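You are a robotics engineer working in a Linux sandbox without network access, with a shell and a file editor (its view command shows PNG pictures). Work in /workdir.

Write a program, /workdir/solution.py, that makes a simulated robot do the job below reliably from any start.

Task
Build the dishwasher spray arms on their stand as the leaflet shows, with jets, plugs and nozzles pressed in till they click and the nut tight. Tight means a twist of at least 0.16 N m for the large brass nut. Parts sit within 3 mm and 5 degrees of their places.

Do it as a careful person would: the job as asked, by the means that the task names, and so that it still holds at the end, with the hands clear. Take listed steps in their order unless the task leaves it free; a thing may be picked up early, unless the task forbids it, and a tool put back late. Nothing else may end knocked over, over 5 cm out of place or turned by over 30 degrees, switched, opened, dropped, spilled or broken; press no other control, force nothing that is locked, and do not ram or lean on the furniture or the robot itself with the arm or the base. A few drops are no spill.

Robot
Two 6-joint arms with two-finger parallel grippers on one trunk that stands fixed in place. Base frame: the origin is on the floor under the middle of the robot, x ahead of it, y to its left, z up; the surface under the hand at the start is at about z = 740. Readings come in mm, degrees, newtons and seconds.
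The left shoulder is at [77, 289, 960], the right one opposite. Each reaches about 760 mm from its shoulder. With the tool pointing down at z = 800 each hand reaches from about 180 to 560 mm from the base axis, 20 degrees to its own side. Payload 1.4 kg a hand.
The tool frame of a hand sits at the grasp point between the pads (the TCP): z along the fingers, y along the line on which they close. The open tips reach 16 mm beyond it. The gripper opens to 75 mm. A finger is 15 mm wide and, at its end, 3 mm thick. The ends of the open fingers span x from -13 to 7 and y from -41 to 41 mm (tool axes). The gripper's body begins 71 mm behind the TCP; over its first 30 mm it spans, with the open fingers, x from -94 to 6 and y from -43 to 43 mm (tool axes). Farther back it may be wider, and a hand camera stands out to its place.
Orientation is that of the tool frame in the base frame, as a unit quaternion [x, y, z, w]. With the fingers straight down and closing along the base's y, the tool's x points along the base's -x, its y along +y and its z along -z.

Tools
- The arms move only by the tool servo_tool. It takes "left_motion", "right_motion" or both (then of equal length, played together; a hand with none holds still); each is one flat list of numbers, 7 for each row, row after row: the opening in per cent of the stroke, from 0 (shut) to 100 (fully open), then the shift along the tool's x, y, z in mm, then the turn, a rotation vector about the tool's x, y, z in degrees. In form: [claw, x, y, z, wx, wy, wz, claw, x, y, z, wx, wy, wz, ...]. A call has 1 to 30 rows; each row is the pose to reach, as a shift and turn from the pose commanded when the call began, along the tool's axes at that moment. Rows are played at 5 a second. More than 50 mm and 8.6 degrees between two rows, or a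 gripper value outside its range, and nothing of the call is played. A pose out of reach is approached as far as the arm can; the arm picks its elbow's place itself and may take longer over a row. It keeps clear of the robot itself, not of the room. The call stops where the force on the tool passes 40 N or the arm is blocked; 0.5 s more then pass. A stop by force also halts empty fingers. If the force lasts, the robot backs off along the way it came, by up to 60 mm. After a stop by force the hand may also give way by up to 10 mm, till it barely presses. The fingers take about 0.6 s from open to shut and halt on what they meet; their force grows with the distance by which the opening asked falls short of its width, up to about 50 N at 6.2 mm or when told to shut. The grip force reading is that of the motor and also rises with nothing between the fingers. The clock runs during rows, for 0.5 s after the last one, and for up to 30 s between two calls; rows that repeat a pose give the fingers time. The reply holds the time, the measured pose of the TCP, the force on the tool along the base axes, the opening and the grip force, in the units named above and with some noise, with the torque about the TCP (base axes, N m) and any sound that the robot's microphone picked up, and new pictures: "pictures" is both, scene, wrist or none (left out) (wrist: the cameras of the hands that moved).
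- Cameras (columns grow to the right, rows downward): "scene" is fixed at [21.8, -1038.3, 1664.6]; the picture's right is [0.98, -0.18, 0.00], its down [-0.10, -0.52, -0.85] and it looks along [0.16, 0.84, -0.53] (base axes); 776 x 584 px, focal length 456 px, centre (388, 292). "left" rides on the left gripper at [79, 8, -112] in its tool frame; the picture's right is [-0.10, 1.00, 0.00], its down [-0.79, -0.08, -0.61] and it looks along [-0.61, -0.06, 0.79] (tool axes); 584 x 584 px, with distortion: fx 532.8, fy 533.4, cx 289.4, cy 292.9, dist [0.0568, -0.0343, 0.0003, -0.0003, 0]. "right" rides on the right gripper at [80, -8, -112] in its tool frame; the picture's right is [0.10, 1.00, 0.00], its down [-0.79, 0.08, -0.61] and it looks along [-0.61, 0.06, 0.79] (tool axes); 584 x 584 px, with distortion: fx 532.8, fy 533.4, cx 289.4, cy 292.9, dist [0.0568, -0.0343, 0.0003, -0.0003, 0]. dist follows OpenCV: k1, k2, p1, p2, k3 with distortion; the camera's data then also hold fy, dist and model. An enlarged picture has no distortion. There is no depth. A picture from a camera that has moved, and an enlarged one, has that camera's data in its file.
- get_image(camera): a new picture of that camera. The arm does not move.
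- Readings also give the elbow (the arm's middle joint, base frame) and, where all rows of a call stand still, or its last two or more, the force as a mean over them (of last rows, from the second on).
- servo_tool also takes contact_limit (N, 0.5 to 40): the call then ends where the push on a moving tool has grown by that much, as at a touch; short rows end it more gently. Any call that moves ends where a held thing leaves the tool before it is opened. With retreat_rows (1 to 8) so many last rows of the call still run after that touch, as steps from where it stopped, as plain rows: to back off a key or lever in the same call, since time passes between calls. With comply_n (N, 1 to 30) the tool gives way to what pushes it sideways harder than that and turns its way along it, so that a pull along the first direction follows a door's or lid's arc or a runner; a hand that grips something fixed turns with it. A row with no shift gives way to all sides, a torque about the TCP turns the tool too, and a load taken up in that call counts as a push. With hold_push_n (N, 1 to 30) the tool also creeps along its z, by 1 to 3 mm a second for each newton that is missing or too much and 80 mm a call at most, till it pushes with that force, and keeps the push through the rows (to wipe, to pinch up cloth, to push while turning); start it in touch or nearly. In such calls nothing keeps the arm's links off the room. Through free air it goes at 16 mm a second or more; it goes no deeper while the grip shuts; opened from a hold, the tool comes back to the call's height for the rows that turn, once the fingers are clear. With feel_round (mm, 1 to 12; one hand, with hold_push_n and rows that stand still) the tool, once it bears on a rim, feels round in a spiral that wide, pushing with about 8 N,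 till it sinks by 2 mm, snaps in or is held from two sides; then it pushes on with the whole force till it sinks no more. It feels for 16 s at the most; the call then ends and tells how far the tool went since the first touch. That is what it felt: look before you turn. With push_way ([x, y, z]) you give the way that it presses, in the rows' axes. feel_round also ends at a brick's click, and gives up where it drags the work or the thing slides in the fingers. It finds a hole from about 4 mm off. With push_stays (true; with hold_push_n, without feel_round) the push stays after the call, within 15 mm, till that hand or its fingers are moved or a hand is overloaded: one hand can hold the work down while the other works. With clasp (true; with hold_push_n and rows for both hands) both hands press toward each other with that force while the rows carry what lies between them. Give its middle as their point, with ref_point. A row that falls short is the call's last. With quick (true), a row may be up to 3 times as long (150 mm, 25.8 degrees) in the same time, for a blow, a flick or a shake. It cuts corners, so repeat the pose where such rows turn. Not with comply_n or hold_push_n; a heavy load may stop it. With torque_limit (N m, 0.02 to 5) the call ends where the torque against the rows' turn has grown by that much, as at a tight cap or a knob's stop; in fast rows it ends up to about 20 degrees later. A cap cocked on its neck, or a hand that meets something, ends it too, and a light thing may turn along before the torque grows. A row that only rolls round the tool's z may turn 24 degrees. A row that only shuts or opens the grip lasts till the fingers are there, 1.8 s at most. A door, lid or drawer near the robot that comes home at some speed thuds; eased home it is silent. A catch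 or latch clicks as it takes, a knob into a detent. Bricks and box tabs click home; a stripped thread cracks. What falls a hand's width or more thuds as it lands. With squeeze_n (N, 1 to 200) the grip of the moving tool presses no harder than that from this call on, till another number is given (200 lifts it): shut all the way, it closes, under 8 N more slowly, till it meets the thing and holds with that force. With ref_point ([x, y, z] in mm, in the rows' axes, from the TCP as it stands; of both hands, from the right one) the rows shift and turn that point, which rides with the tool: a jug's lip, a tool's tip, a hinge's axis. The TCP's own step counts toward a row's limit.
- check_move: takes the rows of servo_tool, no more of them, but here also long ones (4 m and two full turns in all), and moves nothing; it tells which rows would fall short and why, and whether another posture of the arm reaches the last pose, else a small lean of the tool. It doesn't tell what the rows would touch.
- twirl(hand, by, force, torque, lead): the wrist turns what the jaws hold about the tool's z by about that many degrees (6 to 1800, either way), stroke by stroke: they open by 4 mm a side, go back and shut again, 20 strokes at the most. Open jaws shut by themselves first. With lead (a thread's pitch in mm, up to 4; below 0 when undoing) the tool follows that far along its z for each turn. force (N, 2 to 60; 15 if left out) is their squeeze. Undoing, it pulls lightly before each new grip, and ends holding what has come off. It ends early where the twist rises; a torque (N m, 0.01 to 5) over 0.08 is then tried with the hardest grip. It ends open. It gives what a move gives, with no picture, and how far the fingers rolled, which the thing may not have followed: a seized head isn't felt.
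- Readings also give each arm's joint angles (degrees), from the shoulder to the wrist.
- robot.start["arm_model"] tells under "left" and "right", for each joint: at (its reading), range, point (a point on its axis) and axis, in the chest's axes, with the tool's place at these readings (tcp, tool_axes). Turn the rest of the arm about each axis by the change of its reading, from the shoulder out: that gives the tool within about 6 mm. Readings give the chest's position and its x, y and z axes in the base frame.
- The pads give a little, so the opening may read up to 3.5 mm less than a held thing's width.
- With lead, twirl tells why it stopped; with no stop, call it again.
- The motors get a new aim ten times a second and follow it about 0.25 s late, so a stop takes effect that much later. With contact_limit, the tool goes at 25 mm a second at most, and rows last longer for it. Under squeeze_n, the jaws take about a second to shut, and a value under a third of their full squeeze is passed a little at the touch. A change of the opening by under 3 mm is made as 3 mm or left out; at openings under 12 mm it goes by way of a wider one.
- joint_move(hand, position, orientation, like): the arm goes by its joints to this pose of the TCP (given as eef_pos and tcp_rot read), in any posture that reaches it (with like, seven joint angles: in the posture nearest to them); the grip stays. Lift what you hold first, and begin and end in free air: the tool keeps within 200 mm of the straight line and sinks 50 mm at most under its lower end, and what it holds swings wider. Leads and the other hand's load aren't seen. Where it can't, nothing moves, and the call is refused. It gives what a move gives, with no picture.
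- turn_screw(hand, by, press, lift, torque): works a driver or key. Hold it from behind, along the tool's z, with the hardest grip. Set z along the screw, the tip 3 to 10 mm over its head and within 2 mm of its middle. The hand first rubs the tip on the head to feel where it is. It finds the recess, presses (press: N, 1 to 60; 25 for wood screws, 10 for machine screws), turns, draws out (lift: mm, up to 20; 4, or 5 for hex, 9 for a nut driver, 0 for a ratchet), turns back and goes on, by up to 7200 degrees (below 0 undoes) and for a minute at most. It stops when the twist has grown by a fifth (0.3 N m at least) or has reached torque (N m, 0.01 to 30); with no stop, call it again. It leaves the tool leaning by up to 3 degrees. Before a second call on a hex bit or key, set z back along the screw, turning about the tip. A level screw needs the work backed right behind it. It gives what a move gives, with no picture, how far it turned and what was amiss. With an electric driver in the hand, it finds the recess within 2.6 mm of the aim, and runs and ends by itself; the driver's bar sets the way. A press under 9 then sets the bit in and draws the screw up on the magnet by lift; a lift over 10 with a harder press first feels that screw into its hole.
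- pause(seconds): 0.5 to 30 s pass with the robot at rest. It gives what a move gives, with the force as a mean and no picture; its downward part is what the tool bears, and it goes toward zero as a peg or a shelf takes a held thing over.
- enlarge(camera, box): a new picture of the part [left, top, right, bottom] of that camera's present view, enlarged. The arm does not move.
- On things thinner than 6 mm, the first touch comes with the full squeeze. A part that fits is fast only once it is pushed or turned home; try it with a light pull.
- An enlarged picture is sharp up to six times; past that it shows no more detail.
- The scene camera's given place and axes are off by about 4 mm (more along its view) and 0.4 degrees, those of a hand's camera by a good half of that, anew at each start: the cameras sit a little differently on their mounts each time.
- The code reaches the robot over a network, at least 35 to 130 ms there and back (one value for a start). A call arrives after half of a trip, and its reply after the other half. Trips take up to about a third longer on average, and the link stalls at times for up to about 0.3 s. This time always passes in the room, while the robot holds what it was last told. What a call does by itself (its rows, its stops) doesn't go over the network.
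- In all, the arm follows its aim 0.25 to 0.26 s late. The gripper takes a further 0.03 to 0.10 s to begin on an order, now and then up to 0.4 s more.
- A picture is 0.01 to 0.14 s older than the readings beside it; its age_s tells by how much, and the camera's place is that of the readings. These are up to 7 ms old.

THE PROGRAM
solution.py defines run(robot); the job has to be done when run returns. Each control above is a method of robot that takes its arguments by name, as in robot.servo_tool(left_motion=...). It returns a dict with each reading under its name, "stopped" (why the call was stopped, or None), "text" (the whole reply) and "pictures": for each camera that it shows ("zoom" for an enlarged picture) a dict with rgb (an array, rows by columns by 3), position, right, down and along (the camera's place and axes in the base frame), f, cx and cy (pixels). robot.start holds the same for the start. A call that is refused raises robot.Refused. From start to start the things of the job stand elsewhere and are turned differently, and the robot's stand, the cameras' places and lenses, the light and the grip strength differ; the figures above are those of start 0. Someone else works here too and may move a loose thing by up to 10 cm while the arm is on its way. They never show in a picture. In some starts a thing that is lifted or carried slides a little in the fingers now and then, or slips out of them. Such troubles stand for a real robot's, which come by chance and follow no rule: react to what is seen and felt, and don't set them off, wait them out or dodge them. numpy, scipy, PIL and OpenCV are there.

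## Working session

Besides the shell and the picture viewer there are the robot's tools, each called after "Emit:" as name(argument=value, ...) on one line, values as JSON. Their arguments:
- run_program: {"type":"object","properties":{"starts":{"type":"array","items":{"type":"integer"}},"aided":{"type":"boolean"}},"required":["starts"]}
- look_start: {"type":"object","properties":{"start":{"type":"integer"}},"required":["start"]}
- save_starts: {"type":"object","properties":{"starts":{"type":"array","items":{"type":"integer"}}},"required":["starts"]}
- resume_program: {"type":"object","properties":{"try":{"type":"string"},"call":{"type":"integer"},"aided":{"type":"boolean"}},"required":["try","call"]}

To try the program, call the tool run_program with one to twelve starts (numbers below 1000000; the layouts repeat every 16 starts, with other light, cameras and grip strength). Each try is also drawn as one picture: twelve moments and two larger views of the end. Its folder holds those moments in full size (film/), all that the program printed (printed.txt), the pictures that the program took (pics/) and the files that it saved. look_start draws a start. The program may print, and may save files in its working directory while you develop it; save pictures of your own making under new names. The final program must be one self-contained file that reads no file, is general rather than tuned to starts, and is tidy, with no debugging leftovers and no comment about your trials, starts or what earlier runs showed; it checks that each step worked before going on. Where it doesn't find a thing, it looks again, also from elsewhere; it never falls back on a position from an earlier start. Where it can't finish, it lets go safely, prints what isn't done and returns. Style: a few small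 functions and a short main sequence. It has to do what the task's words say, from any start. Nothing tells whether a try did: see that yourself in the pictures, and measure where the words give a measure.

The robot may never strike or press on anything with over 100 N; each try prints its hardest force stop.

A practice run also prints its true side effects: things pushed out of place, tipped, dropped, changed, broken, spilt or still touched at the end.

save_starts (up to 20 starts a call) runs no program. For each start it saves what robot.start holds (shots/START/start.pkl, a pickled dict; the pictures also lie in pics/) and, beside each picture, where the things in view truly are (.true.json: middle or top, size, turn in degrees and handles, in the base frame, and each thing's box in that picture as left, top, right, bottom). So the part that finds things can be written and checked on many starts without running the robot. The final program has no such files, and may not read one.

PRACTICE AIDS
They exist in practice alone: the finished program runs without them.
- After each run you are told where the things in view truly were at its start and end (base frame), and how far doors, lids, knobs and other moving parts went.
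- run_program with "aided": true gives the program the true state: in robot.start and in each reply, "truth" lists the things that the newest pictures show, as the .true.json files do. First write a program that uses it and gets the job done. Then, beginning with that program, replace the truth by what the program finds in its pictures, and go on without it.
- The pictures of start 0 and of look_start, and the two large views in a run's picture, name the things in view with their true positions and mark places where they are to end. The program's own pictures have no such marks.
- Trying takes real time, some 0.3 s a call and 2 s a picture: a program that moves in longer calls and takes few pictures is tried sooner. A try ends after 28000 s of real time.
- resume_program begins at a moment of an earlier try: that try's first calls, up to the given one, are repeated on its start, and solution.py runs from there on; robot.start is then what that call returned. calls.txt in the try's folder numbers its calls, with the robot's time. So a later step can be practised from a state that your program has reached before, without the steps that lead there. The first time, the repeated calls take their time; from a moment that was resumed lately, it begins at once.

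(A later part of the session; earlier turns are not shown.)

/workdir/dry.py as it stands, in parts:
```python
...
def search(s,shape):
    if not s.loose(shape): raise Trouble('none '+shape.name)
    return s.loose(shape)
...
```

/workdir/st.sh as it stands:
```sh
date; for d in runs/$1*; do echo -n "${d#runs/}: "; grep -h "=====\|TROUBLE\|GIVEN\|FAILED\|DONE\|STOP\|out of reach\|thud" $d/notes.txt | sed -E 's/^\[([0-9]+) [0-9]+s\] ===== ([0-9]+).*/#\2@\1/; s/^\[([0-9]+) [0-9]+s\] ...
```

```bash
cd /workdir; bash st.sh 040
```

```text
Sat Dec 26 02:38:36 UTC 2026
040_start56: #0@0 #1@30 #2@77 #3@77 #4@98 #5@116 #6@162 #7@202 @217 !steel wash arm is not where it was @221 !steel wash arm is not where it was @225 !steel wash arm is not where it was #8@239 #9@310 @310 !place of the blue jet is out of reach @312 !place of the blue jet is out of reach @314 !place of the blue jet is out of reach @316 !place of the blue jet is out of reach @318 !place of the blue jet is out of reach @318 GIVEN UP jet 5 #10@319 @319 !place of the blue jet is out of reach @321 !place of the blue jet is out of reach @321 FAILED ss_in     raise Trouble(f"the place of the {shape.name} is <run_path>.Trouble: the place of the blue jet is out     note('TROUBLE', trouble); count_trouble()  #D     if _state['troubles'] > TROUBLES: raise Keyboard 
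040_start57: #0@0 #1@30 #2@78 #3@78 #4@96 #5@116 #6@157 @204 TROUBLE a blue jet does not click in #7@246 #8@271 #9@295 #10@357 #11@409 @461 TROUBLE a red plug does not click in @463 TROUBLE no place was found for the red plug @465 TROUBLE no place was found for the red plug @467 TROUBLE no place was found for the red plug @469 TROUBLE no place was found for the red plug @469 GIVEN UP plug 1 #12@476 #13@505 @508 !orange spacer is not where it was #14@536 #15@557 @605 TROUBLE a yellow nozzle does not click in @660 TROUBLE a yellow nozzle does not click in #16@709 #17@751 @864 !yellow nozzle cannot be brought over its hole @864 FAILED , line 1845, in press_in     note('TROUBLE', trouble); count_trouble()  #D     if _state['troubles'] > TROUBLES: raise Keyboard 
040_start58: #0@0 #1@30 #2@74 #3@74 #4@92 #5@115 @187 !blue jet cannot be brought over its hole @254 !blue jet cannot be brought over its hole @318 !blue jet cannot be brought over its hole @387 !blue jet cannot be brought over its hole @449 !blue jet cannot be brought over its hole @449 GIVEN UP jet 1 #6@456 @524 TROUBLE a blue jet does not click in #7@575 #8@618 #9@675 #10@744 #11@778 #12@807 #13@845 #14@873 #15@890 #16@926 @1003 TROUBLE a yellow nozzle does not click in @1086 !yellow nozzle cannot be brought over its hole @1091 !green rinse arm is not where it was @1095 !green rinse arm is not where it was @1095 FAILED      ~~~^^^^^^^^^^^^^^^^^^^^^^^^^^     note('TROUBLE', trouble); count_trouble()  #D     if _state['troubles'] > TROUBLES: raise Keyboard 
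040_start59: #0@0 #1@30 #2@75 #3@75 #4@100 #5@123 @202 !blue jet cannot be brought over its hole @266 !blue jet cannot be brought over its hole @329 !blue jet cannot be brought over its hole @398 !blue jet cannot be brought over its hole @461 !blue jet cannot be brought over its hole @461 GIVEN UP jet 1 #6@467 #7@496 @530 STOP l held thing left the tool; the commanded  @530 TEXT heard: thud @530 !left arm was stopped in row 1 (left hand): the @552 REACH l @554 REACH l @559 REACH l @565 REACH l @565 !left arm cannot reach that far @566 REACH l @567 REACH r @570 REACH l @572 !blue jet is not where it was @573 REACH l @574 REACH r @577 REACH l @586 REACH l @590 REACH l @591 REACH l @592 REACH l @593 REACH l @594 REACH l @595 REACH l @596 REACH l @598 !steel wash arm was not seen on the stand @599 REACH l @600 REACH l @601 REACH l @602 REACH r @604 REACH l @605 REACH l @606 REACH l @609 REACH l @610 REACH l @611 REACH l @612 REACH r @613 !blue jet is not where it was @613 FAILED ick(bench, thing, grasp)     note('TROUBLE', trouble); count_trouble()  #D     if _state['troubles'] > TROUBLES: raise Keyboard 
040_start60: #0@0 #1@30 #2@74 #3@74 #4@95 #5@112 #6@141 #7@187 #8@229 #9@285 #10@325 #11@373 #12@401 @473 TROUBLE a red plug does not click in @542 TROUBLE a red plug does not click in @598 TROUBLE a red plug does not click in @653 TROUBLE a red plug does not click in @709 TROUBLE a red plug does not click in @709 GIVEN UP plug 2 #13@716 @751 !fingers missed the orange spacer #14@780 #15@799 @855 TROUBLE a yellow nozzle does not click in @912 TROUBLE a yellow nozzle does not click in @969 TROUBLE a yellow nozzle does not click in @1023 TROUBLE a yellow nozzle does not click in @1023 FAILED Traceback (most recent call last):     note('TROUBLE', trouble); count_trouble()  #D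     if _state['troubles'] > TROUBLES: raise Keyboard 
040_start61: #0@0 #1@30 #2@75 #3@75 #4@94 #5@115 #6@143 #7@188 #8@216 #9@249 #10@319 #11@373 @435 TROUBLE a red plug does not click in @437 TROUBLE no place was found for the red plug @439 TROUBLE no place was found for the red plug @441 TROUBLE no place was found for the red plug @443 TROUBLE no place was found for the red plug @443 GIVEN UP plug 1 #12@450 @511 TROUBLE a red plug does not click in @513 TROUBLE no place was found for the red plug @515 TROUBLE no place was found for the red plug @517 TROUBLE no place was found for the red plug @519 TROUBLE no place was found for the red plug @519 FAILED 1841, in press_in     note('TROUBLE', trouble); count_trouble()  #D     if _state['troubles'] > TROUBLES: raise Keyboard 
040_start62: #0@0 #1@30 #2@81 #3@81 #4@102 #5@122 #6@144 #7@174 @192 REACH l @194 REACH l @204 !fingers missed the blue jet @221 !fingers missed the blue jet @238 !fingers missed the blue jet @255 !fingers missed the blue jet @276 !fingers missed the blue jet @276 GIVEN UP jet 3 #8@277 @292 !fingers missed the blue jet @313 !fingers missed the blue jet @330 !fingers missed the blue jet @351 !fingers missed the blue jet @368 !fingers missed the blue jet @368 FAILED   ~~~~~^^^^^^^^^^^^^^^^^^^^^^^^^^^^^^^^^     note('TROUBLE', trouble); count_trouble()  #D     if _state['troubles'] > TROUBLES: raise Keyboard 
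040_start63: #0@0 #1@30 #2@74 #3@74 #4@98 #5@116 #6@146 @159 !blue jet is not where it was #7@202 #8@247 #9@293 #10@351 #11@436 #12@467 #13@518 #14@540 #15@560 #16@596 #17@639 @650 !yellow nozzle is not held properly @701 TROUBLE a yellow nozzle does not click in @753 TROUBLE a yellow nozzle does not click in @807 TROUBLE a yellow nozzle does not click in @868 TROUBLE a yellow nozzle does not click in @868 GIVEN UP nozzle 3 #18@875 @939 TROUBLE a yellow nozzle does not click in @1013 TROUBLE a yellow nozzle does not click in @1063 FAILED ure([*(middle - half), *(middle + half) 
040_start64: #0@0 #1@30 #2@74 #3@74 #4@94 #5@117 @125 !blue jet is not where it was #6@160 #7@184 #8@236 #9@279 @347 !steel wash arm is not where it was @366 !steel wash arm is not where it was @395 !steel wash arm is not where it was @422 !steel wash arm is not where it was @447 !steel wash arm is not where it was @447 GIVEN UP jet 5 #10@453 #11@479 #12@507 @565 TROUBLE a red plug does not click in @583 TEXT heard: thud @584 TEXT heard: thud @585 TROUBLE no place was found for the red plug @587 TROUBLE no place was found for the red plug @589 TROUBLE no place was found for the red plug @589 FAILED 1841, in press_in     note('TROUBLE', trouble); count_trouble()  #D     if _state['troubles'] > TROUBLES: raise Keyboard 
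040_start65: #0@0 #1@30 @54 TROUBLE no place was found to look from @78 TROUBLE no place was found to look from @102 TROUBLE no place was found to look from @126 TROUBLE no place was found to look from @150 TROUBLE no place was found to look from @150 FAILED Traceback (most recent call last): 
040_start66: #0@0 #1@30 #2@77 #3@93 #4@115 @128 !spindle is not where it was #5@142 #6@179 #7@203 #8@242 #9@291 #10@344 @393 STOP l arm was blocked; the commanded pose is n @442 !blue jet cannot be brought over its hole @491 !blue jet cannot be brought over its hole @540 !blue jet cannot be brought over its hole @589 !blue jet cannot be brought over its hole #11@610 @625 TROUBLE no place was found for the red plug @627 TROUBLE no place was found for the red plug @629 TROUBLE no place was found for the red plug @631 TROUBLE no place was found for the red plug @633 TROUBLE no place was found for the red plug @633 FAILED 1841, in press_in     note('TROUBLE', trouble); count_trouble()  #D     if _state['troubles'] > TROUBLES: raise Keyboard 
040_start67: #0@0 #1@30 #2@71 #3@71 #4@94 #5@111 #6@152 #7@186 #8@241 #9@293 #10@331 #11@372 #12@403 #13@454 #14@491 #15@513 @563 TROUBLE a yellow nozzle does not click in @610 TROUBLE a yellow nozzle does not click in @668 TROUBLE a yellow nozzle does not click in @686 !green rinse arm is not where it was @690 !green rinse arm is not where it was @690 GIVEN UP nozzle 1 #16@697 @711 !green rinse arm is not where it was @715 !green rinse arm is not where it was @719 !green rinse arm is not where it was @723 !green rinse arm is not where it was @727 !green rinse arm is not where it was @727 FAILED      ~~~^^^^^^^^^^^^^^^^^^^^^^^^^^     note('TROUBLE', trouble); count_trouble()  #D     if _state['troubles'] > TROUBLES: raise Keyboard 
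```

```bash
cd /workdir; cat > ps.py <<'E'
import glob,re,sys
for f in sorted(glob.glob('runs/%s*/notes.txt'%sys.argv[1])):
    step=''; out=[]; n=0; last=None; hand='?'
    for l in open(f):
        m=re.search(r'===== \d+ (\w+)',l)
        if m: step=m.group(1); out.append('|')
        if ' setting ' in l: hand=l.split()[3][0]
        if 'landing' in l: n+=1; last=l.split()[-2:]
        if ' push 7' in l: out.append('%s%s%d(%.1f,%.0f)'%(step[0],hand.upper(),n,float(last[0]),float(last[1]))); n=0
        if 'cannot be brought' in l and 'TROUBLE' in l: out.append('%s%s-X'%(step[0],hand.upper())); n=0
        if 'snap' in l: out.append('*')
    print(f[9:16],''.join(out).strip('|'))
E
python ps.py 040; sed -n '/===== 5/,/TROUBLE/p' runs/040_start58/notes.txt | grep -v "load" | cut -c1-130; sed -n '/===== 5/,/TROUBLE/p' runs/040_start59/notes.txt | grep -v "load" | cut -c1-130
```

```text
start56 jL3(0.5,4)jL2(0.4,2)*|jL2(0.5,4)*|jL2(0.3,3)*|jL7(0.6,3)*
start57 jL5(0.2,2)*|jL2(0.3,4)jL3(0.2,4)jL2(0.3,4)*|jL2(0.4,4)*|jL2(0.4,5)*|jL4(0.3,3)*|jL4(0.5,2)*|pL3(0.4,3)pL3(0.2,2)|pL3(0.1,3)*|||nR2(0.4,3)nR4(0.5,3)nR3(0.2,2)nR3(0.3,4)nL5(0.5,4)*|nR2(0.2,5)*|nR5(0.4,2)nR-X
start58 jL3(0.5,2)jL-XjL3(0.2,4)jL-XjL2(0.5,3)jL-XjL3(0.3,1)jL-XjL2(0.2,4)jL-X|jR3(0.5,1)jR3(0.3,3)jL3(0.2,4)*|jL3(0.3,4)*|jL3(0.5,2)*|jL3(0.2,1)jL4(0.4,3)*|jL4(0.3,4)*|pL2(0.2,5)*|pL3(0.4,3)*|||nL2(0.2,4)nL3(0.4,4)*|nR6(0.3,4)nR4(0.3,1)nR3(0.2,4)nR-X
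start59 jL2(0.3,3)jL-XjL2(0.4,4)jL-XjL2(0.5,4)jL-XjL3(0.2,4)jL-XjL2(0.3,3)jL-X|jL3(0.2,4)*
start60 jR2(0.3,5)*|jR3(0.4,3)*|jR2(0.1,4)*|jL4(0.5,3)*|jL2(0.1,3)*|jL4(0.3,4)*|pL3(0.5,1)*|pL3(0.5,4)pL2(0.5,4)pL5(0.1,4)pL2(0.3,2)pL3(0.2,4)pL2(0.4,3)pL4(0.2,3)pL2(0.5,5)pL3(0.5,1)pL2(0.1,3)|||nR4(0.2,2)nR4(0.2,3)nR3(0.5,4)nR3(0.2,3)nR3(0.4,3)nR4(0.3,3)nR3(0.4,3)nR3(0.4,3)
start61 jL2(0.4,4)*|jL2(0.2,4)*|jL3(0.2,3)*|jL2(0.3,5)*|jL4(0.5,4)*|jR3(0.3,3)*|pL4(0.6,2)pL3(0.2,1)|pL2(0.4,3)pL2(0.1,5)
start62 jL2(0.2,4)*|jL3(0.0,2)*
start63 jL3(0.1,1)*|jL2(0.4,4)*|jR3(0.3,4)*|jL5(0.1,3)*|jL3(0.2,2)*|jL6(0.5,3)*|pL4(0.3,3)*|pL2(0.5,4)*|||nR2(0.1,5)nR2(0.2,4)*|nR2(0.3,5)*|nR2(0.3,5)nR3(0.4,3)nR3(0.1,3)nR2(0.1,3)nR3(0.2,3)nR2(0.4,5)nR4(0.1,3)nR4(0.5,2)|nR3(0.3,4)nR3(0.3,2)nR2(0.1,4)nR3(0.3,4)nR4(0.4,3)
start64 jL4(0.4,2)*|jL3(0.2,3)*|jL3(0.3,4)*|jR3(0.2,4)*|jR4(0.4,2)jR4(0.4,4)jR3(0.2,3)jR5(0.3,3)jR3(0.4,-1)|jR2(0.1,5)*|pL2(0.4,6)*|pL3(0.2,4)pL3(0.4,2)
start65 
start66 jL5(0.2,3)*|jL2(0.3,4)*|jL3(0.4,3)*|jL4(0.2,4)*|jL5(0.5,4)*|jL2(0.2,5)jL-XjL-XjL-XjL-XjL3(0.4,0)*
start67 jL5(0.3,4)*|jL2(0.5,5)*|jL2(0.1,4)*|jL4(0.2,3)*|jL3(0.1,3)*|jL2(0.1,4)*|pL4(0.4,2)*|pL3(0.1,4)*|||nL2(0.2,5)nL3(0.1,2)nL2(0.5,5)nL3(0.1,2)nL4(0.2,3)nL3(0.2,3)
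[115 414s] ===== 5 jet 1 cpu 53
[115 414s] holes [7.   0.65 7.   0.6  7.   0.59]
[115 414s] direct blue jet [545.   413.31 755.75] 1.84 left
[117 420s] refit blue jet [545.17 413.41 754.92] [ 0.16  0.1  -0.83] [-1.39 -0.37  0.08] 0.46
[122 428s] gripped left 0.52 14.5 [ 0.44 -0.3   0.83]
[124 432s] setting left 0.97 -45.57
[126 441s] measure [-1.36 -3.4  13.86] [ 4.83 -0.04] [-0.23  0.34  0.87] 139.9 1 0.84
[126 441s] landing 5.17 12.86
[129 447s] measure [-1.64 -0.25  6.76] [4.6  0.25] [-0.15  0.27  0.86] 139.8 1 0.74
[129 447s] landing 0.77 5.68
[133 453s] measure [-0.5   0.16  3.52] [4.6  0.07] [ 0.38 -0.01  0.86] 139.9 1 0.73
[133 453s] landing 0.49 2.47
[135 459s] push 7 [ -0.76   0.82 -11.77] [-0.1, -0.5, 6.7] 14.5
[136 461s] push 13 [ -1.32   0.58 -16.38] [-0.5, -0.4, 13.6] 14.5
[137 464s] push 17 [ -1.81   0.03 -19.69] [-0.2, 0.2, 18.2] 14.5
[138 466s] push 21 [ -2.12   0.05 -21.4 ] [-1.4, 2.1, 24.1] 14.5
[143 480s] measure [-3.21  2.38  1.42] [ 0.02 -1.97] [-2.72  1.89  2.45] 140.9 9 0.48
[143 480s] landing 3.79 0.63
[148 491s] measure [-2.83  2.22  1.07] [ 3.41 -1.93] [-3.02  1.82  2.45] 140.9 9 0.47
[148 491s] landing 3.57 0.09
[153 501s] measure [-2.91  2.37  1.58] [ 3.45 -1.82] [-2.49  1.82  2.45] 140.8 9 0.47
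[153 501s] landing 3.55 0.64
[158 512s] measure [-2.94  2.44  1.71] [ 3.42 -1.79] [-2.33  1.84  2.46] 140.7 9 0.47
[158 512s] landing 3.54 0.88
[163 526s] measure [-3.01  2.5   1.91] [ 3.3  -1.68] [-2.43  1.77  2.46] 140.6 9 0.46
[163 526s] landing 3.59 1.04
[168 536s] measure [-3.05  2.53  1.89] [ 3.1  -1.31] [-2.62  1.85  2.45] 140.2 9 0.45
[168 536s] landing 3.68 0.88
[173 546s] measure [-3.06  2.58  1.9 ] [ 2.95 -1.02] [-2.8   1.91  2.45] 139.9 9 0.44
[173 546s] landing 3.69 0.98
[178 556s] measure [-2.21  2.07  0.46] [ 4.22 -0.71] [-1.88  2.06  2.45] 139.4 9 0.42
[178 556s] landing 3.16 -0.36
[183 567s] measure [-2.3   2.05  0.36] [ 4.74 -0.7 ] [-1.87  1.66  2.46] 139.2 9 0.43
[183 567s] landing 3.24 -0.43
[187 574s] TROUBLE the blue jet cannot be brought over its hole
[123 400s] ===== 5 jet 1 cpu 45
[123 401s] holes [2.1  2.2  2.08 2.57 2.04 7.  ] 45 [2.67 1.2  1.95 0.54 1.94 0.46]
[123 401s] swing 40.31 85.31
[128 417s] angle steel wash arm 84.71 [ 0.61 -0.48 -1.5 ] 0.73
[128 417s] colours [] []
[128 417s] swing 84.71 85.31
[128 418s] holes [2.64 1.24 1.95 0.53 1.94 0.46]
[128 418s] direct blue jet [434.71 367.26 748.06] 0.93 left
[131 424s] refit blue jet [435.43 367.83 749.18] [0.72 0.57 1.12] [-0.39 -0.26  0.16] 0.83
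[139 432s] gripped left 0.87 14.1 [ 0.63 -0.3  -0.65]
[141 436s] setting left 0.81 -45.75
[143 446s] measure [ 2.55 -2.36 13.32] [ 4.27 -0.34] [ 0.86 -1.15 -0.74] 84.7 1 0.79
[143 446s] landing 5.35 12.12
[148 453s] measure [-0.6  -0.31  3.75] [ 4.76 -0.44] [ 1.09 -1.19 -0.74] 84.6 1 0.75
[148 453s] landing 0.32 2.6
[150 458s] push 7 [ -2.46   0.47 -12.34] [0.2, -0.1, 7.9] 14.4
[151 460s] push 13 [ -3.29  -0.44 -19.47] [-1.8, 1.5, 12.6] 14.4
[152 463s] push 17 [ -3.08  -0.76 -21.68] [-1.7, 1.5, 20.2] 14.4
[153 466s] push 21 [ -2.99  -0.8  -23.23] [-2.7, 1.6, 23.8] 14.4
[158 479s] measure [-1.49  0.37 -5.58] [ 1.2  -1.43] [-0.55  1.25  8.44] 84.6 1 0.63
[158 479s] landing 3.2 -6.11
[163 486s] measure [-1.64  0.34 -5.13] [ 2.69 -0.38] [0.47 1.81 8.49] 85.8 1 0.59
[163 486s] landing 3.13 -5.35
[168 493s] measure [-1.45  0.27 -5.25] [ 2.61 -0.71] [0.87 1.94 8.55] 86.7 1 0.6
[168 493s] landing 2.99 -5.34
[173 501s] measure [-1.56  0.37 -5.09] [ 3.41 -1.17] [1.01 1.98 8.61] 87.6 1 0.56
[173 501s] landing 3.01 -5.12
[178 508s] measure [-1.44  0.43 -4.74] [ 3.85 -1.45] [0.62 1.89 8.68] 88.0 1 0.52
[178 508s] landing 2.8 -4.82
[183 514s] measure [-2.02  0.5  -4.37] [ 3.48 -1.56] [0.71 2.15 8.74] 88.3 1 0.54
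[183 514s] landing 3.28 -4.54
[188 522s] measure [-1.67  0.34 -4.82] [ 3.47 -1.5 ] [0.51 1.5  8.81] 88.8 1 0.52
[188 522s] landing 3.04 -4.78
[193 529s] measure [-1.84  0.41 -4.71] [ 3.77 -2.02] [0.39 1.83 8.88] 89.3 1 0.54
[193 529s] landing 3.18 -4.69
[198 536s] measure [-1.07  0.24 -5.12] [ 3.42 -1.81] [0.6  1.88 8.97] 89.9 1 0.55
[198 536s] landing 2.54 -4.83
[202 541s] TROUBLE the blue jet cannot be brought over its hole
```

```bash
cd /workdir; ls; wc -l src/*.py; cat mk.sh
```

```text
__pycache__
an16.py
an17.py
an17.txt
cmd.py
cp_dry.pkl
dl.py
dry.py
e1.py
e2.py
e3.py
e4.py
e51.pkl
ed.py
fing.pkl
fing2.pkl
fits.pkl
fix.pkl
kin.py
lg.py
mk.sh
model.pkl
montage.py
notes.txt
o1.txt
o2.txt
old
ov.py
pics
ps.py
q1.py
q10.py
q11.py
q12.py
q13.py
q14.py
q15.py
q16.py
q17.py
q18.py
q19.py
q2.py
q20.py
q21.py
q22.py
q3.py
q4.py
q5.py
q6.py
q7.py
q8.py
q9.py
rp.py
runs
sh.py
shots
solution.py
src
st.sh
start0
sv.py
t.py
t2.py
v
vs.py
   369 src/a_core.py
   161 src/b_view.py
   288 src/c_fit.py
   127 src/d_world.py
    98 src/e_find.py
   207 src/f_bench.py
   160 src/g_plan.py
   130 src/h_handle.py
   407 src/i_build.py
    48 src/w_main.py
     1 src/x0.py
     8 src/x1.py
    23 src/x2.py
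    36 src/x3.py
    79 src/z_dev.py
  2142 total
#!/bin/bash
cd /workdir; cat src/[a-w]_*.py src/z_dev.py $(for x in "$@"; do echo src/$x.py; done) > solution.py; python -m py_compile solution.py
```

```bash
cd /workdir; cat src/a_core.py
```

```text
"""Builds the dishwasher spray arms on their stand, in the order of the leaflet.

Lengths are in mm, angles in radians, and poses are 4 x 4 matrices in the base frame.
"""
import collections
import contextlib
import itertools

import cv2
import numpy as np
from scipy.spatial.transform import Rotation

cv2.setNumThreads(1)

DEG = np.pi / 180
UP = np.array([0.0, 0.0, 1.0])
TABLE = 740.0


class Trouble(Exception):
    """A step did not work out."""


class Stopped(Trouble):
    """The robot ended a move early."""


# ---------------------------------------------------------------- geometry

def norm(v):
    return np.linalg.norm(v, axis=-1)


def unit(v):
    v = np.asarray(v, float)
    return v / np.maximum(norm(v), 1e-9)[..., None]


def flat(v):
    return np.array([v[0], v[1], 0.0])


def heading(angle):
    return np.array([np.cos(angle), np.sin(angle), 0.0])


def bearing(v):
    return np.arctan2(v[1], v[0])


def between(a, b):
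    return np.arccos(np.clip(unit(a) @ unit(b), -1, 1))


def half_turn(angle):
    """The smallest turn that does the same to a bar."""
    return (angle + np.pi / 2) % np.pi - np.pi / 2


def pose(position=(0, 0, 0), axes=np.eye(3)):
    T = np.eye(4)
    T[:3, :3], T[:3, 3] = axes, position
    return T


def up(T, height):
    return pose(UP * height) @ T


def turn(axis, angle):
    T, i, j = np.eye(4), (axis + 1) % 3, (axis + 2) % 3
    T[i, i] = T[j, j] = np.cos(angle)
    T[j, i], T[i, j] = np.sin(angle), -np.sin(angle)
    return T


def twist(v):
    return pose(v[:3], cv2.Rodrigues(np.array(v[3:6], float))[0])


def rotvec(T):
    return Rotation.from_matrix(T[:3, :3]).as_rotvec()


def inverse(T):
    return pose(-T[:3, :3].T @ T[:3, 3], T[:3, :3].T)


def carry(T, points):
    return np.asarray(points, float) @ T[:3, :3].T + T[:3, 3]


def frame(position, z, x=(1, 0.01, 0.02)):
    """The pose with this z axis, and with its x axis as near to x as can be."""
    z = unit(z)
    y = unit(np.cross(z, x))
    return pose(position, np.column_stack([np.cross(y, z), y, z]))


def leaning(azimuth, lean, side=0.0):
    """Tool axes for fingers that point down and lean out toward the azimuth, camera behind."""
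    return turn(2, azimuth) @ turn(0, side) @ turn(1, np.pi - lean)


def placed(axes, point, target):
    """The tool pose with these axes that brings a point of the tool to the target."""
    return pose(target - axes[:3, :3] @ point, axes[:3, :3])


def cheapest(way):
    return way[0]


def solve_squares(errors, x, outlier, rounds=5):
    """Least squares that give little weight to errors beyond `outlier`."""
    for _ in range(rounds):
        now = errors(x)
        weights = (1 + (now / outlier) ** 2) ** -0.5
        J = np.array([errors(x + nudge) - now for nudge in np.eye(len(x)) * 1e-4]).T / 1e-4
        x = x - np.linalg.lstsq(J * weights[:, None], now * weights, rcond=None)[0]
    errors(x)
    return x


# ---------------------------------------------------------------- the arms

JOINT_AXES = (2, 1, 1, 1, 2, 0)
LINKS = (pose((20, 0, 0)), pose((0, 0, 264)), pose((245, 0, 60)), pose((74, 0, 0)), pose(),
         pose((166.3, 0, -44)) @ turn(1, np.pi / 2))
LIMITS = np.array([[-110, -60, -50, -82, -80, -113], [110, 100, 76, 82, 80, 113]]) * DEG
STIFFNESS = np.array([80, 80, 80, 10, 10, 10]) * 1000.0     # N mm per radian
SAG = np.array([0, 0.1, 0, 0.39, 0.42, 0.09]) * DEG / 100   # unread bending for each mm of the hand's lever
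PLAY = np.array([0.195, 0.085, 0.035, 0.14, 0.19, 0.09]) * DEG
TIP = np.array([7.0, 0.0, 13.7])                            # corner of the shut fingertips
STROKE = 75.0


def links(base, q):
    """The frames of the six joints and of the tool."""
    frames = [pose(base)]
    for axis, angle, link in zip(JOINT_AXES, q, LINKS):
        frames.append(frames[-1] @ turn(axis, angle) @ link)
    return frames


def joints_for(base, T):
    """The joint angles that give this tool pose; None where it is too far away."""
    wrist = carry(T, (-44, 0, -166.3)) - base
    yaw = bearing(wrist)
    R = turn(2, -yaw) @ T
    side, pitch = np.arcsin(np.clip(R[1, 2], -1, 1)), np.arctan2(-R[2, 2], R[0, 2])
    rest = (turn(1, pitch) @ turn(2, side)).T @ R
    r, z = norm(wrist[:2]) - 20 - 74 * np.cos(pitch), wrist[2] + 74 * np.sin(pitch)
    upper, fore = 264, np.hypot(245, 60)
    cosine = (r * r + z * z - upper ** 2 - fore ** 2) / (2 * upper * fore)
    if abs(cosine) > 1:
        return None
    bend = np.arccos(cosine)
    shoulder = np.arctan2(r, z) - np.arctan2(fore * np.sin(bend), upper + fore * cosine)
    elbow = bend - np.arctan2(245, 60)
    return np.array([yaw, shoulder, elbow, pitch - shoulder - elbow, side, np.arctan2(rest[2, 1], rest[1, 1])])


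def camera_pose(picture):
    return frame(picture["position"], picture["along"], picture["right"])


class Hand:
    """One arm, steered joint by joint, so that the joints' friction can be made up for."""

    def __init__(self, robot, name):
        self.robot, self.name, self.side = robot, name, 1 if name == "left" else -1
        model = robot.start["arm_model"][name]
        chest = np.array(robot.start["chest position"]) * UP
        self.origin = self.base = flat(model["point"][0]) + chest.round(-1)
        axes = np.array(model["tool_axes"])
        tool = frame(np.array(model["tcp"]) + self.base * UP, axes[2], axes[0])
        self.given_mount = inverse(tool) @ camera_pose(robot.start["pictures"][name])
        self.mount, self.lens = self.given_mount, robot.start["pictures"][name]
        self.offsets = np.zeros(6)          # true joint angles less their readings
        self.slack = np.zeros(6)            # where each joint lies in its play, from -1 to 1
        self.friction = np.ones((2, 6))     # learnt factors on the dead bands, backward and forward
        self.gap, self.squeeze, self.sounds = STROKE, 200, ""
        self.load = self.taken = None       # the held thing, and the pose in which it was taken
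        self.read = None
        self.take(robot.start)
        self.aim = self.sent = self.read

    def take(self, reply):
        a = np.array(reply[self.name + "_joint angles"]) * DEG
        q = np.array([-self.side * a[0], a[1], a[3] - np.pi / 2, a[4],
                      self.side * (a[5] - np.pi / 2), -self.side * a[6]])
        miss = reply[self.name + "_eef_pos"] - links(self.origin, q)[-1][:3, 3]
        J = self.jacobian(q)[:3]
        read = q + J.T @ np.linalg.solve(J @ J.T + 5000 * np.eye(3), miss)
        if self.read is not None:
            self.slack = np.clip(self.slack - (read - self.read) / PLAY, -1, 1)
        self.read, self.opening, self.reply = read, reply[self.name + "_opening"], reply

    def bend(self, read, slack):
        """What the hand's weight and the gears' play add to the joints' readings."""
        levers = -self.jacobian(read, (-35, 0, -105))[2]
        loaded = np.tanh(levers / 23) * (0, 0, 0, 0.8, 0.8, 0.8)
        return SAG * levers + PLAY * (loaded + (1 - abs(loaded)) * slack)

    @property
    def q(self):
        return self.read + self.offsets + self.bend(self.read, self.slack)

    def pose(self, q=None):
        return links(self.base, self.q if q is None else q)[-1]

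    def where(self, point):
        return carry(self.pose(), point)

    def jacobian(self, q, point=(0, 0, 0)):
        frames = np.array(links(self.base, q))
        axes = frames[np.arange(6), :3, JOINT_AXES]
        return np.vstack([np.cross(axes, carry(frames[6], point) - frames[:6, :3, 3]).T, axes.T])

    def solve(self, T, margin=0.0):
        q = joints_for(self.base, T)
        return q if q is not None and self.leeway(q).min() >= margin else None

    def leeway(self, q):
        return np.minimum(q - self.offsets - LIMITS[0], LIMITS[1] - q + self.offsets)

    def strain(self, q):
        """Grows as the joints near their limits and as the arm stretches out."""
        return np.sum(np.exp(-self.leeway(q) / (7 * DEG))) + np.exp((q[2] + 55 * DEG) / (-7 * DEG))

    def band(self, q, ways):
        """How far the aim has to lead each joint before it moves the given way."""
        reach = norm((links(self.base, q)[3][:3, 3] - self.base)[:2])
        width = np.array([0.33, 0.25 + 0.0036 * reach, 0.95, 1.2, 1.0, 0.75]) * DEG
        return ways * width * np.where(ways > 0, self.friction[1], self.friction[0])

    def play(self, aims, **limits):
        """Sends the motors along these aims (as joint readings), raised so that they bear the load."""
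        aims, weight = list(aims), self.load.shape.weight if self.load else 0
        while aims:
            origin, rows = inverse(self.pose(self.sent)), [np.zeros(6)]
            while aims and len(rows) <= 30 and norm(rows[-1][3:]) < 160:
                for share in 0.8 ** np.arange(30):
                    aim = self.aim + (aims[0] - self.aim) * share
                    self.sent = aim + self.jacobian(aim)[2] * weight / STIFFNESS
                    step = origin @ self.pose(self.sent)
                    row = np.r_[step[:3, 3], rotvec(step) / DEG]
                    if norm((row - rows[-1])[:3]) < 46 and norm((row - rows[-1])[3:]) < 8.2:
                        break
                rows.append(row)
                self.aim = aims.pop(0) if share == 1 else aim
            motion = [float(x) for row in rows[1:] for x in (self.gap / STROKE * 100, *row)]
            self.take(self.robot.servo_tool(**{self.name + "_motion": motion}, squeeze_n=self.squeeze, **limits))
            self.sounds += str(self.reply.get("heard", ""))
            if self.reply["stopped"]:
                self.aim = self.sent = self.read
                raise Stopped(f"the {self.name} arm was {self.reply['stopped']}")

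    def follow(self, path, **limits):
        """Moves along a list of true joint angles, with the aim led by the friction."""
        if any(q is None for q in path):
            raise Trouble(f"the {self.name} arm cannot reach that far")
        before, slack, ways, aims = self.q, self.slack, np.zeros(6), []
        for start, end in zip([before] + list(path), path):
            ways = np.where(abs(end - start) > 0.06 * DEG, np.sign(end - start), ways)
            slack = np.clip(slack - (end - start) / (0.2 * DEG), -1, 1)
            aims.append(end - self.offsets - self.bend(end - self.offsets, slack) + 0.9 * self.band(end, ways))
        self.play(aims + aims[-1:], **limits)
        self.slack = np.where(np.ptp([before, *path], axis=0) > 1.5 * DEG, slack, self.slack)
        if len(path) > 2:
            lag = (self.aim - self.read) / (self.band(self.q, ways) + 1e-9)
            for j in np.nonzero((ways * (path[-1] - path[max(-5, -len(path))]) > 1.5 * DEG) & (abs(lag - 1) < 0.6))[0]:
                self.friction[int(ways[j] > 0), j] *= 1 + 0.15 * (lag[j] - 1)

    def sweep(self, goal, start=None, pace=40):
        """A path that is straight in the joints and eases out at its end."""
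        start = self.q if start is None else start
        speeds = self.jacobian((start + goal) / 2) @ (goal - start)
        count = int(max(norm(speeds[:3]) / pace, norm(speeds[3:]) / (7 * DEG))) + 1
        shares = [*np.arange(1, count) / count, 1 - 0.4 / count, 1 - 0.1 / count, 1]
        return [start + (goal - start) * share for share in shares]

    def glide(self, T, pace=12):
        """Moves the tool straight to this pose."""
        begin = self.pose()
        step, spin = T[:3, 3] - begin[:3, 3], rotvec(inverse(begin) @ T)
        count = int(max(norm(step) / pace, norm(spin) / (5 * DEG))) + 2
        self.follow([self.solve(pose(step * share) @ begin @ twist([0, 0, 0, *spin * share]), -3 * DEG)
                     for share in np.arange(1, count + 1) / count])

    def slide(self, shift):
        self.glide(pose(shift) @ self.pose())

    def withdraw(self):
        """Draws the fingers up and back, as far as the arm's reach allows."""
        back = -self.pose()[:3, 2]
        for distance, way in itertools.product((45, 25), unit([UP + back, UP, back, UP - heading(self.q[0])])):
            if self.solve(pose(way * distance) @ self.pose(), -2 * DEG) is not None:
                return self.slide(way * distance)

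    def grip(self, gap, squeeze=None, rows=5):
        self.gap, self.squeeze = min(gap, STROKE), squeeze or self.squeeze
        self.play([self.read.copy()] * rows)

    def arc(self, point):
        """The way in which a point of the tool sinks when only the shoulder turns."""
        return unit(self.jacobian(self.q, point)[:3, 1])

    def settle(self, T, point, within=0.5, free=None, slack=2.0, angle=1.5 * DEG, tries=10):
        """Creeps till a point of the tool is where T puts it, moving as few joints as will do.

        Along the direction `free` the point may be off by `slack`. Gives the distance that is left.
        """
        weights = np.diag([1.0] * 3 + [0.6 * within / angle] * 3)
        if free is not None:
            weights[:3, :3] -= (1 - 0.7 * within / slack) * np.outer(free, free)
        choices = np.array(list(itertools.product((0, 1), repeat=6))[1:])
        pushing = np.zeros(6)
        for attempt in range(tries + 1):
            now = self.pose()
            miss = weights @ np.r_[carry(T, point) - carry(now, point), rotvec(T @ inverse(now))]
            if max(norm(miss[:3]), 0.6 * norm(miss[3:])) < within or attempt == tries:
                return norm(miss[:3])
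            J = weights @ self.jacobian(self.q, point)
            masked = J * choices[:, None, :]
            steps = np.linalg.pinv(masked) @ miss * choices
            scatter = (norm(J.T) * np.where(pushing, 0.07, 0.12) * DEG) ** 2
            step = steps[np.argmin(norm(miss - steps @ J.T) ** 2 + choices @ scatter)]
            ways, before = np.sign(step), self.read
            step += self.bend(before, self.slack) - self.bend(before, np.where(ways, -ways, self.slack))
            fresh = before + 0.8 * (step + self.band(self.q, ways))
            onward = self.aim + ways * np.maximum(0.8 * abs(step), 0.09 * DEG)
            lead = np.where(ways == pushing, onward, fresh) - before
            resting = np.clip(self.aim - before, *(self.band(self.q, np.full(6, s * 0.4)) for s in (-1, 1)))
            bound = abs(step) + 1.7 * abs(self.band(self.q, ways))
            self.play([before + np.where(ways == 0, resting, np.clip(lead, -bound, bound))])
            pushing = ways

    def sink(self, point, depth):
        """Lowers a point of the tool by the shoulder alone, with a force of a few newtons at most."""
        start, lever = self.read, -self.jacobian(self.q, point)[2, 1]
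        shoulder = np.eye(6)[1]
        lead = self.band(self.q, shoulder)
        self.play([start + lead * 0.8] + [start + lead + shoulder * depth / lever * s for s in (0.4, 0.7, 1, 1)])

    def push(self, point, force, travel=1.0, rows=4):
        """Presses with this force at a point of the tool, which may move on by `travel`."""
        J = self.jacobian(self.q, point)
        step = np.linalg.solve(J, np.r_[unit(force), 0, 0, 0])
        lead = self.band(self.q, np.clip(step / (0.03 * DEG), -1, 1)) * 0.7 + step * travel
        goal = self.read + lead + J[:3].T @ force / STIFFNESS
        self.play([self.aim + (goal - self.aim) * min(1, (i + 1) / rows) for i in range(rows + 1)])

    def picture(self, box=None):
        if box is None:
            return View(self, self.robot.get_image(camera=self.name)["pictures"][self.name])
        return View(self, self.robot.enlarge(camera=self.name, box=[int(x) for x in box])["pictures"]["zoom"])

    def close_up(self, points):
        """An enlarged picture that shows these points."""
        local = carry(inverse(self.pose() @ self.mount), points)
        pixels = local[:, :2] / np.maximum(local[:, 2:], 1) * self.lens["f"] + (self.lens["cx"], self.lens["cy"])
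        size = self.lens["rgb"].shape[0]
        half = np.clip(np.ptp(pixels, axis=0).max() / 2, size / 11, size / 2 - 1)
        middle = np.clip((pixels.min(0) + pixels.max(0)) / 2, half, size - half)
        return self.picture([*(middle - half), *(middle + half)])
```

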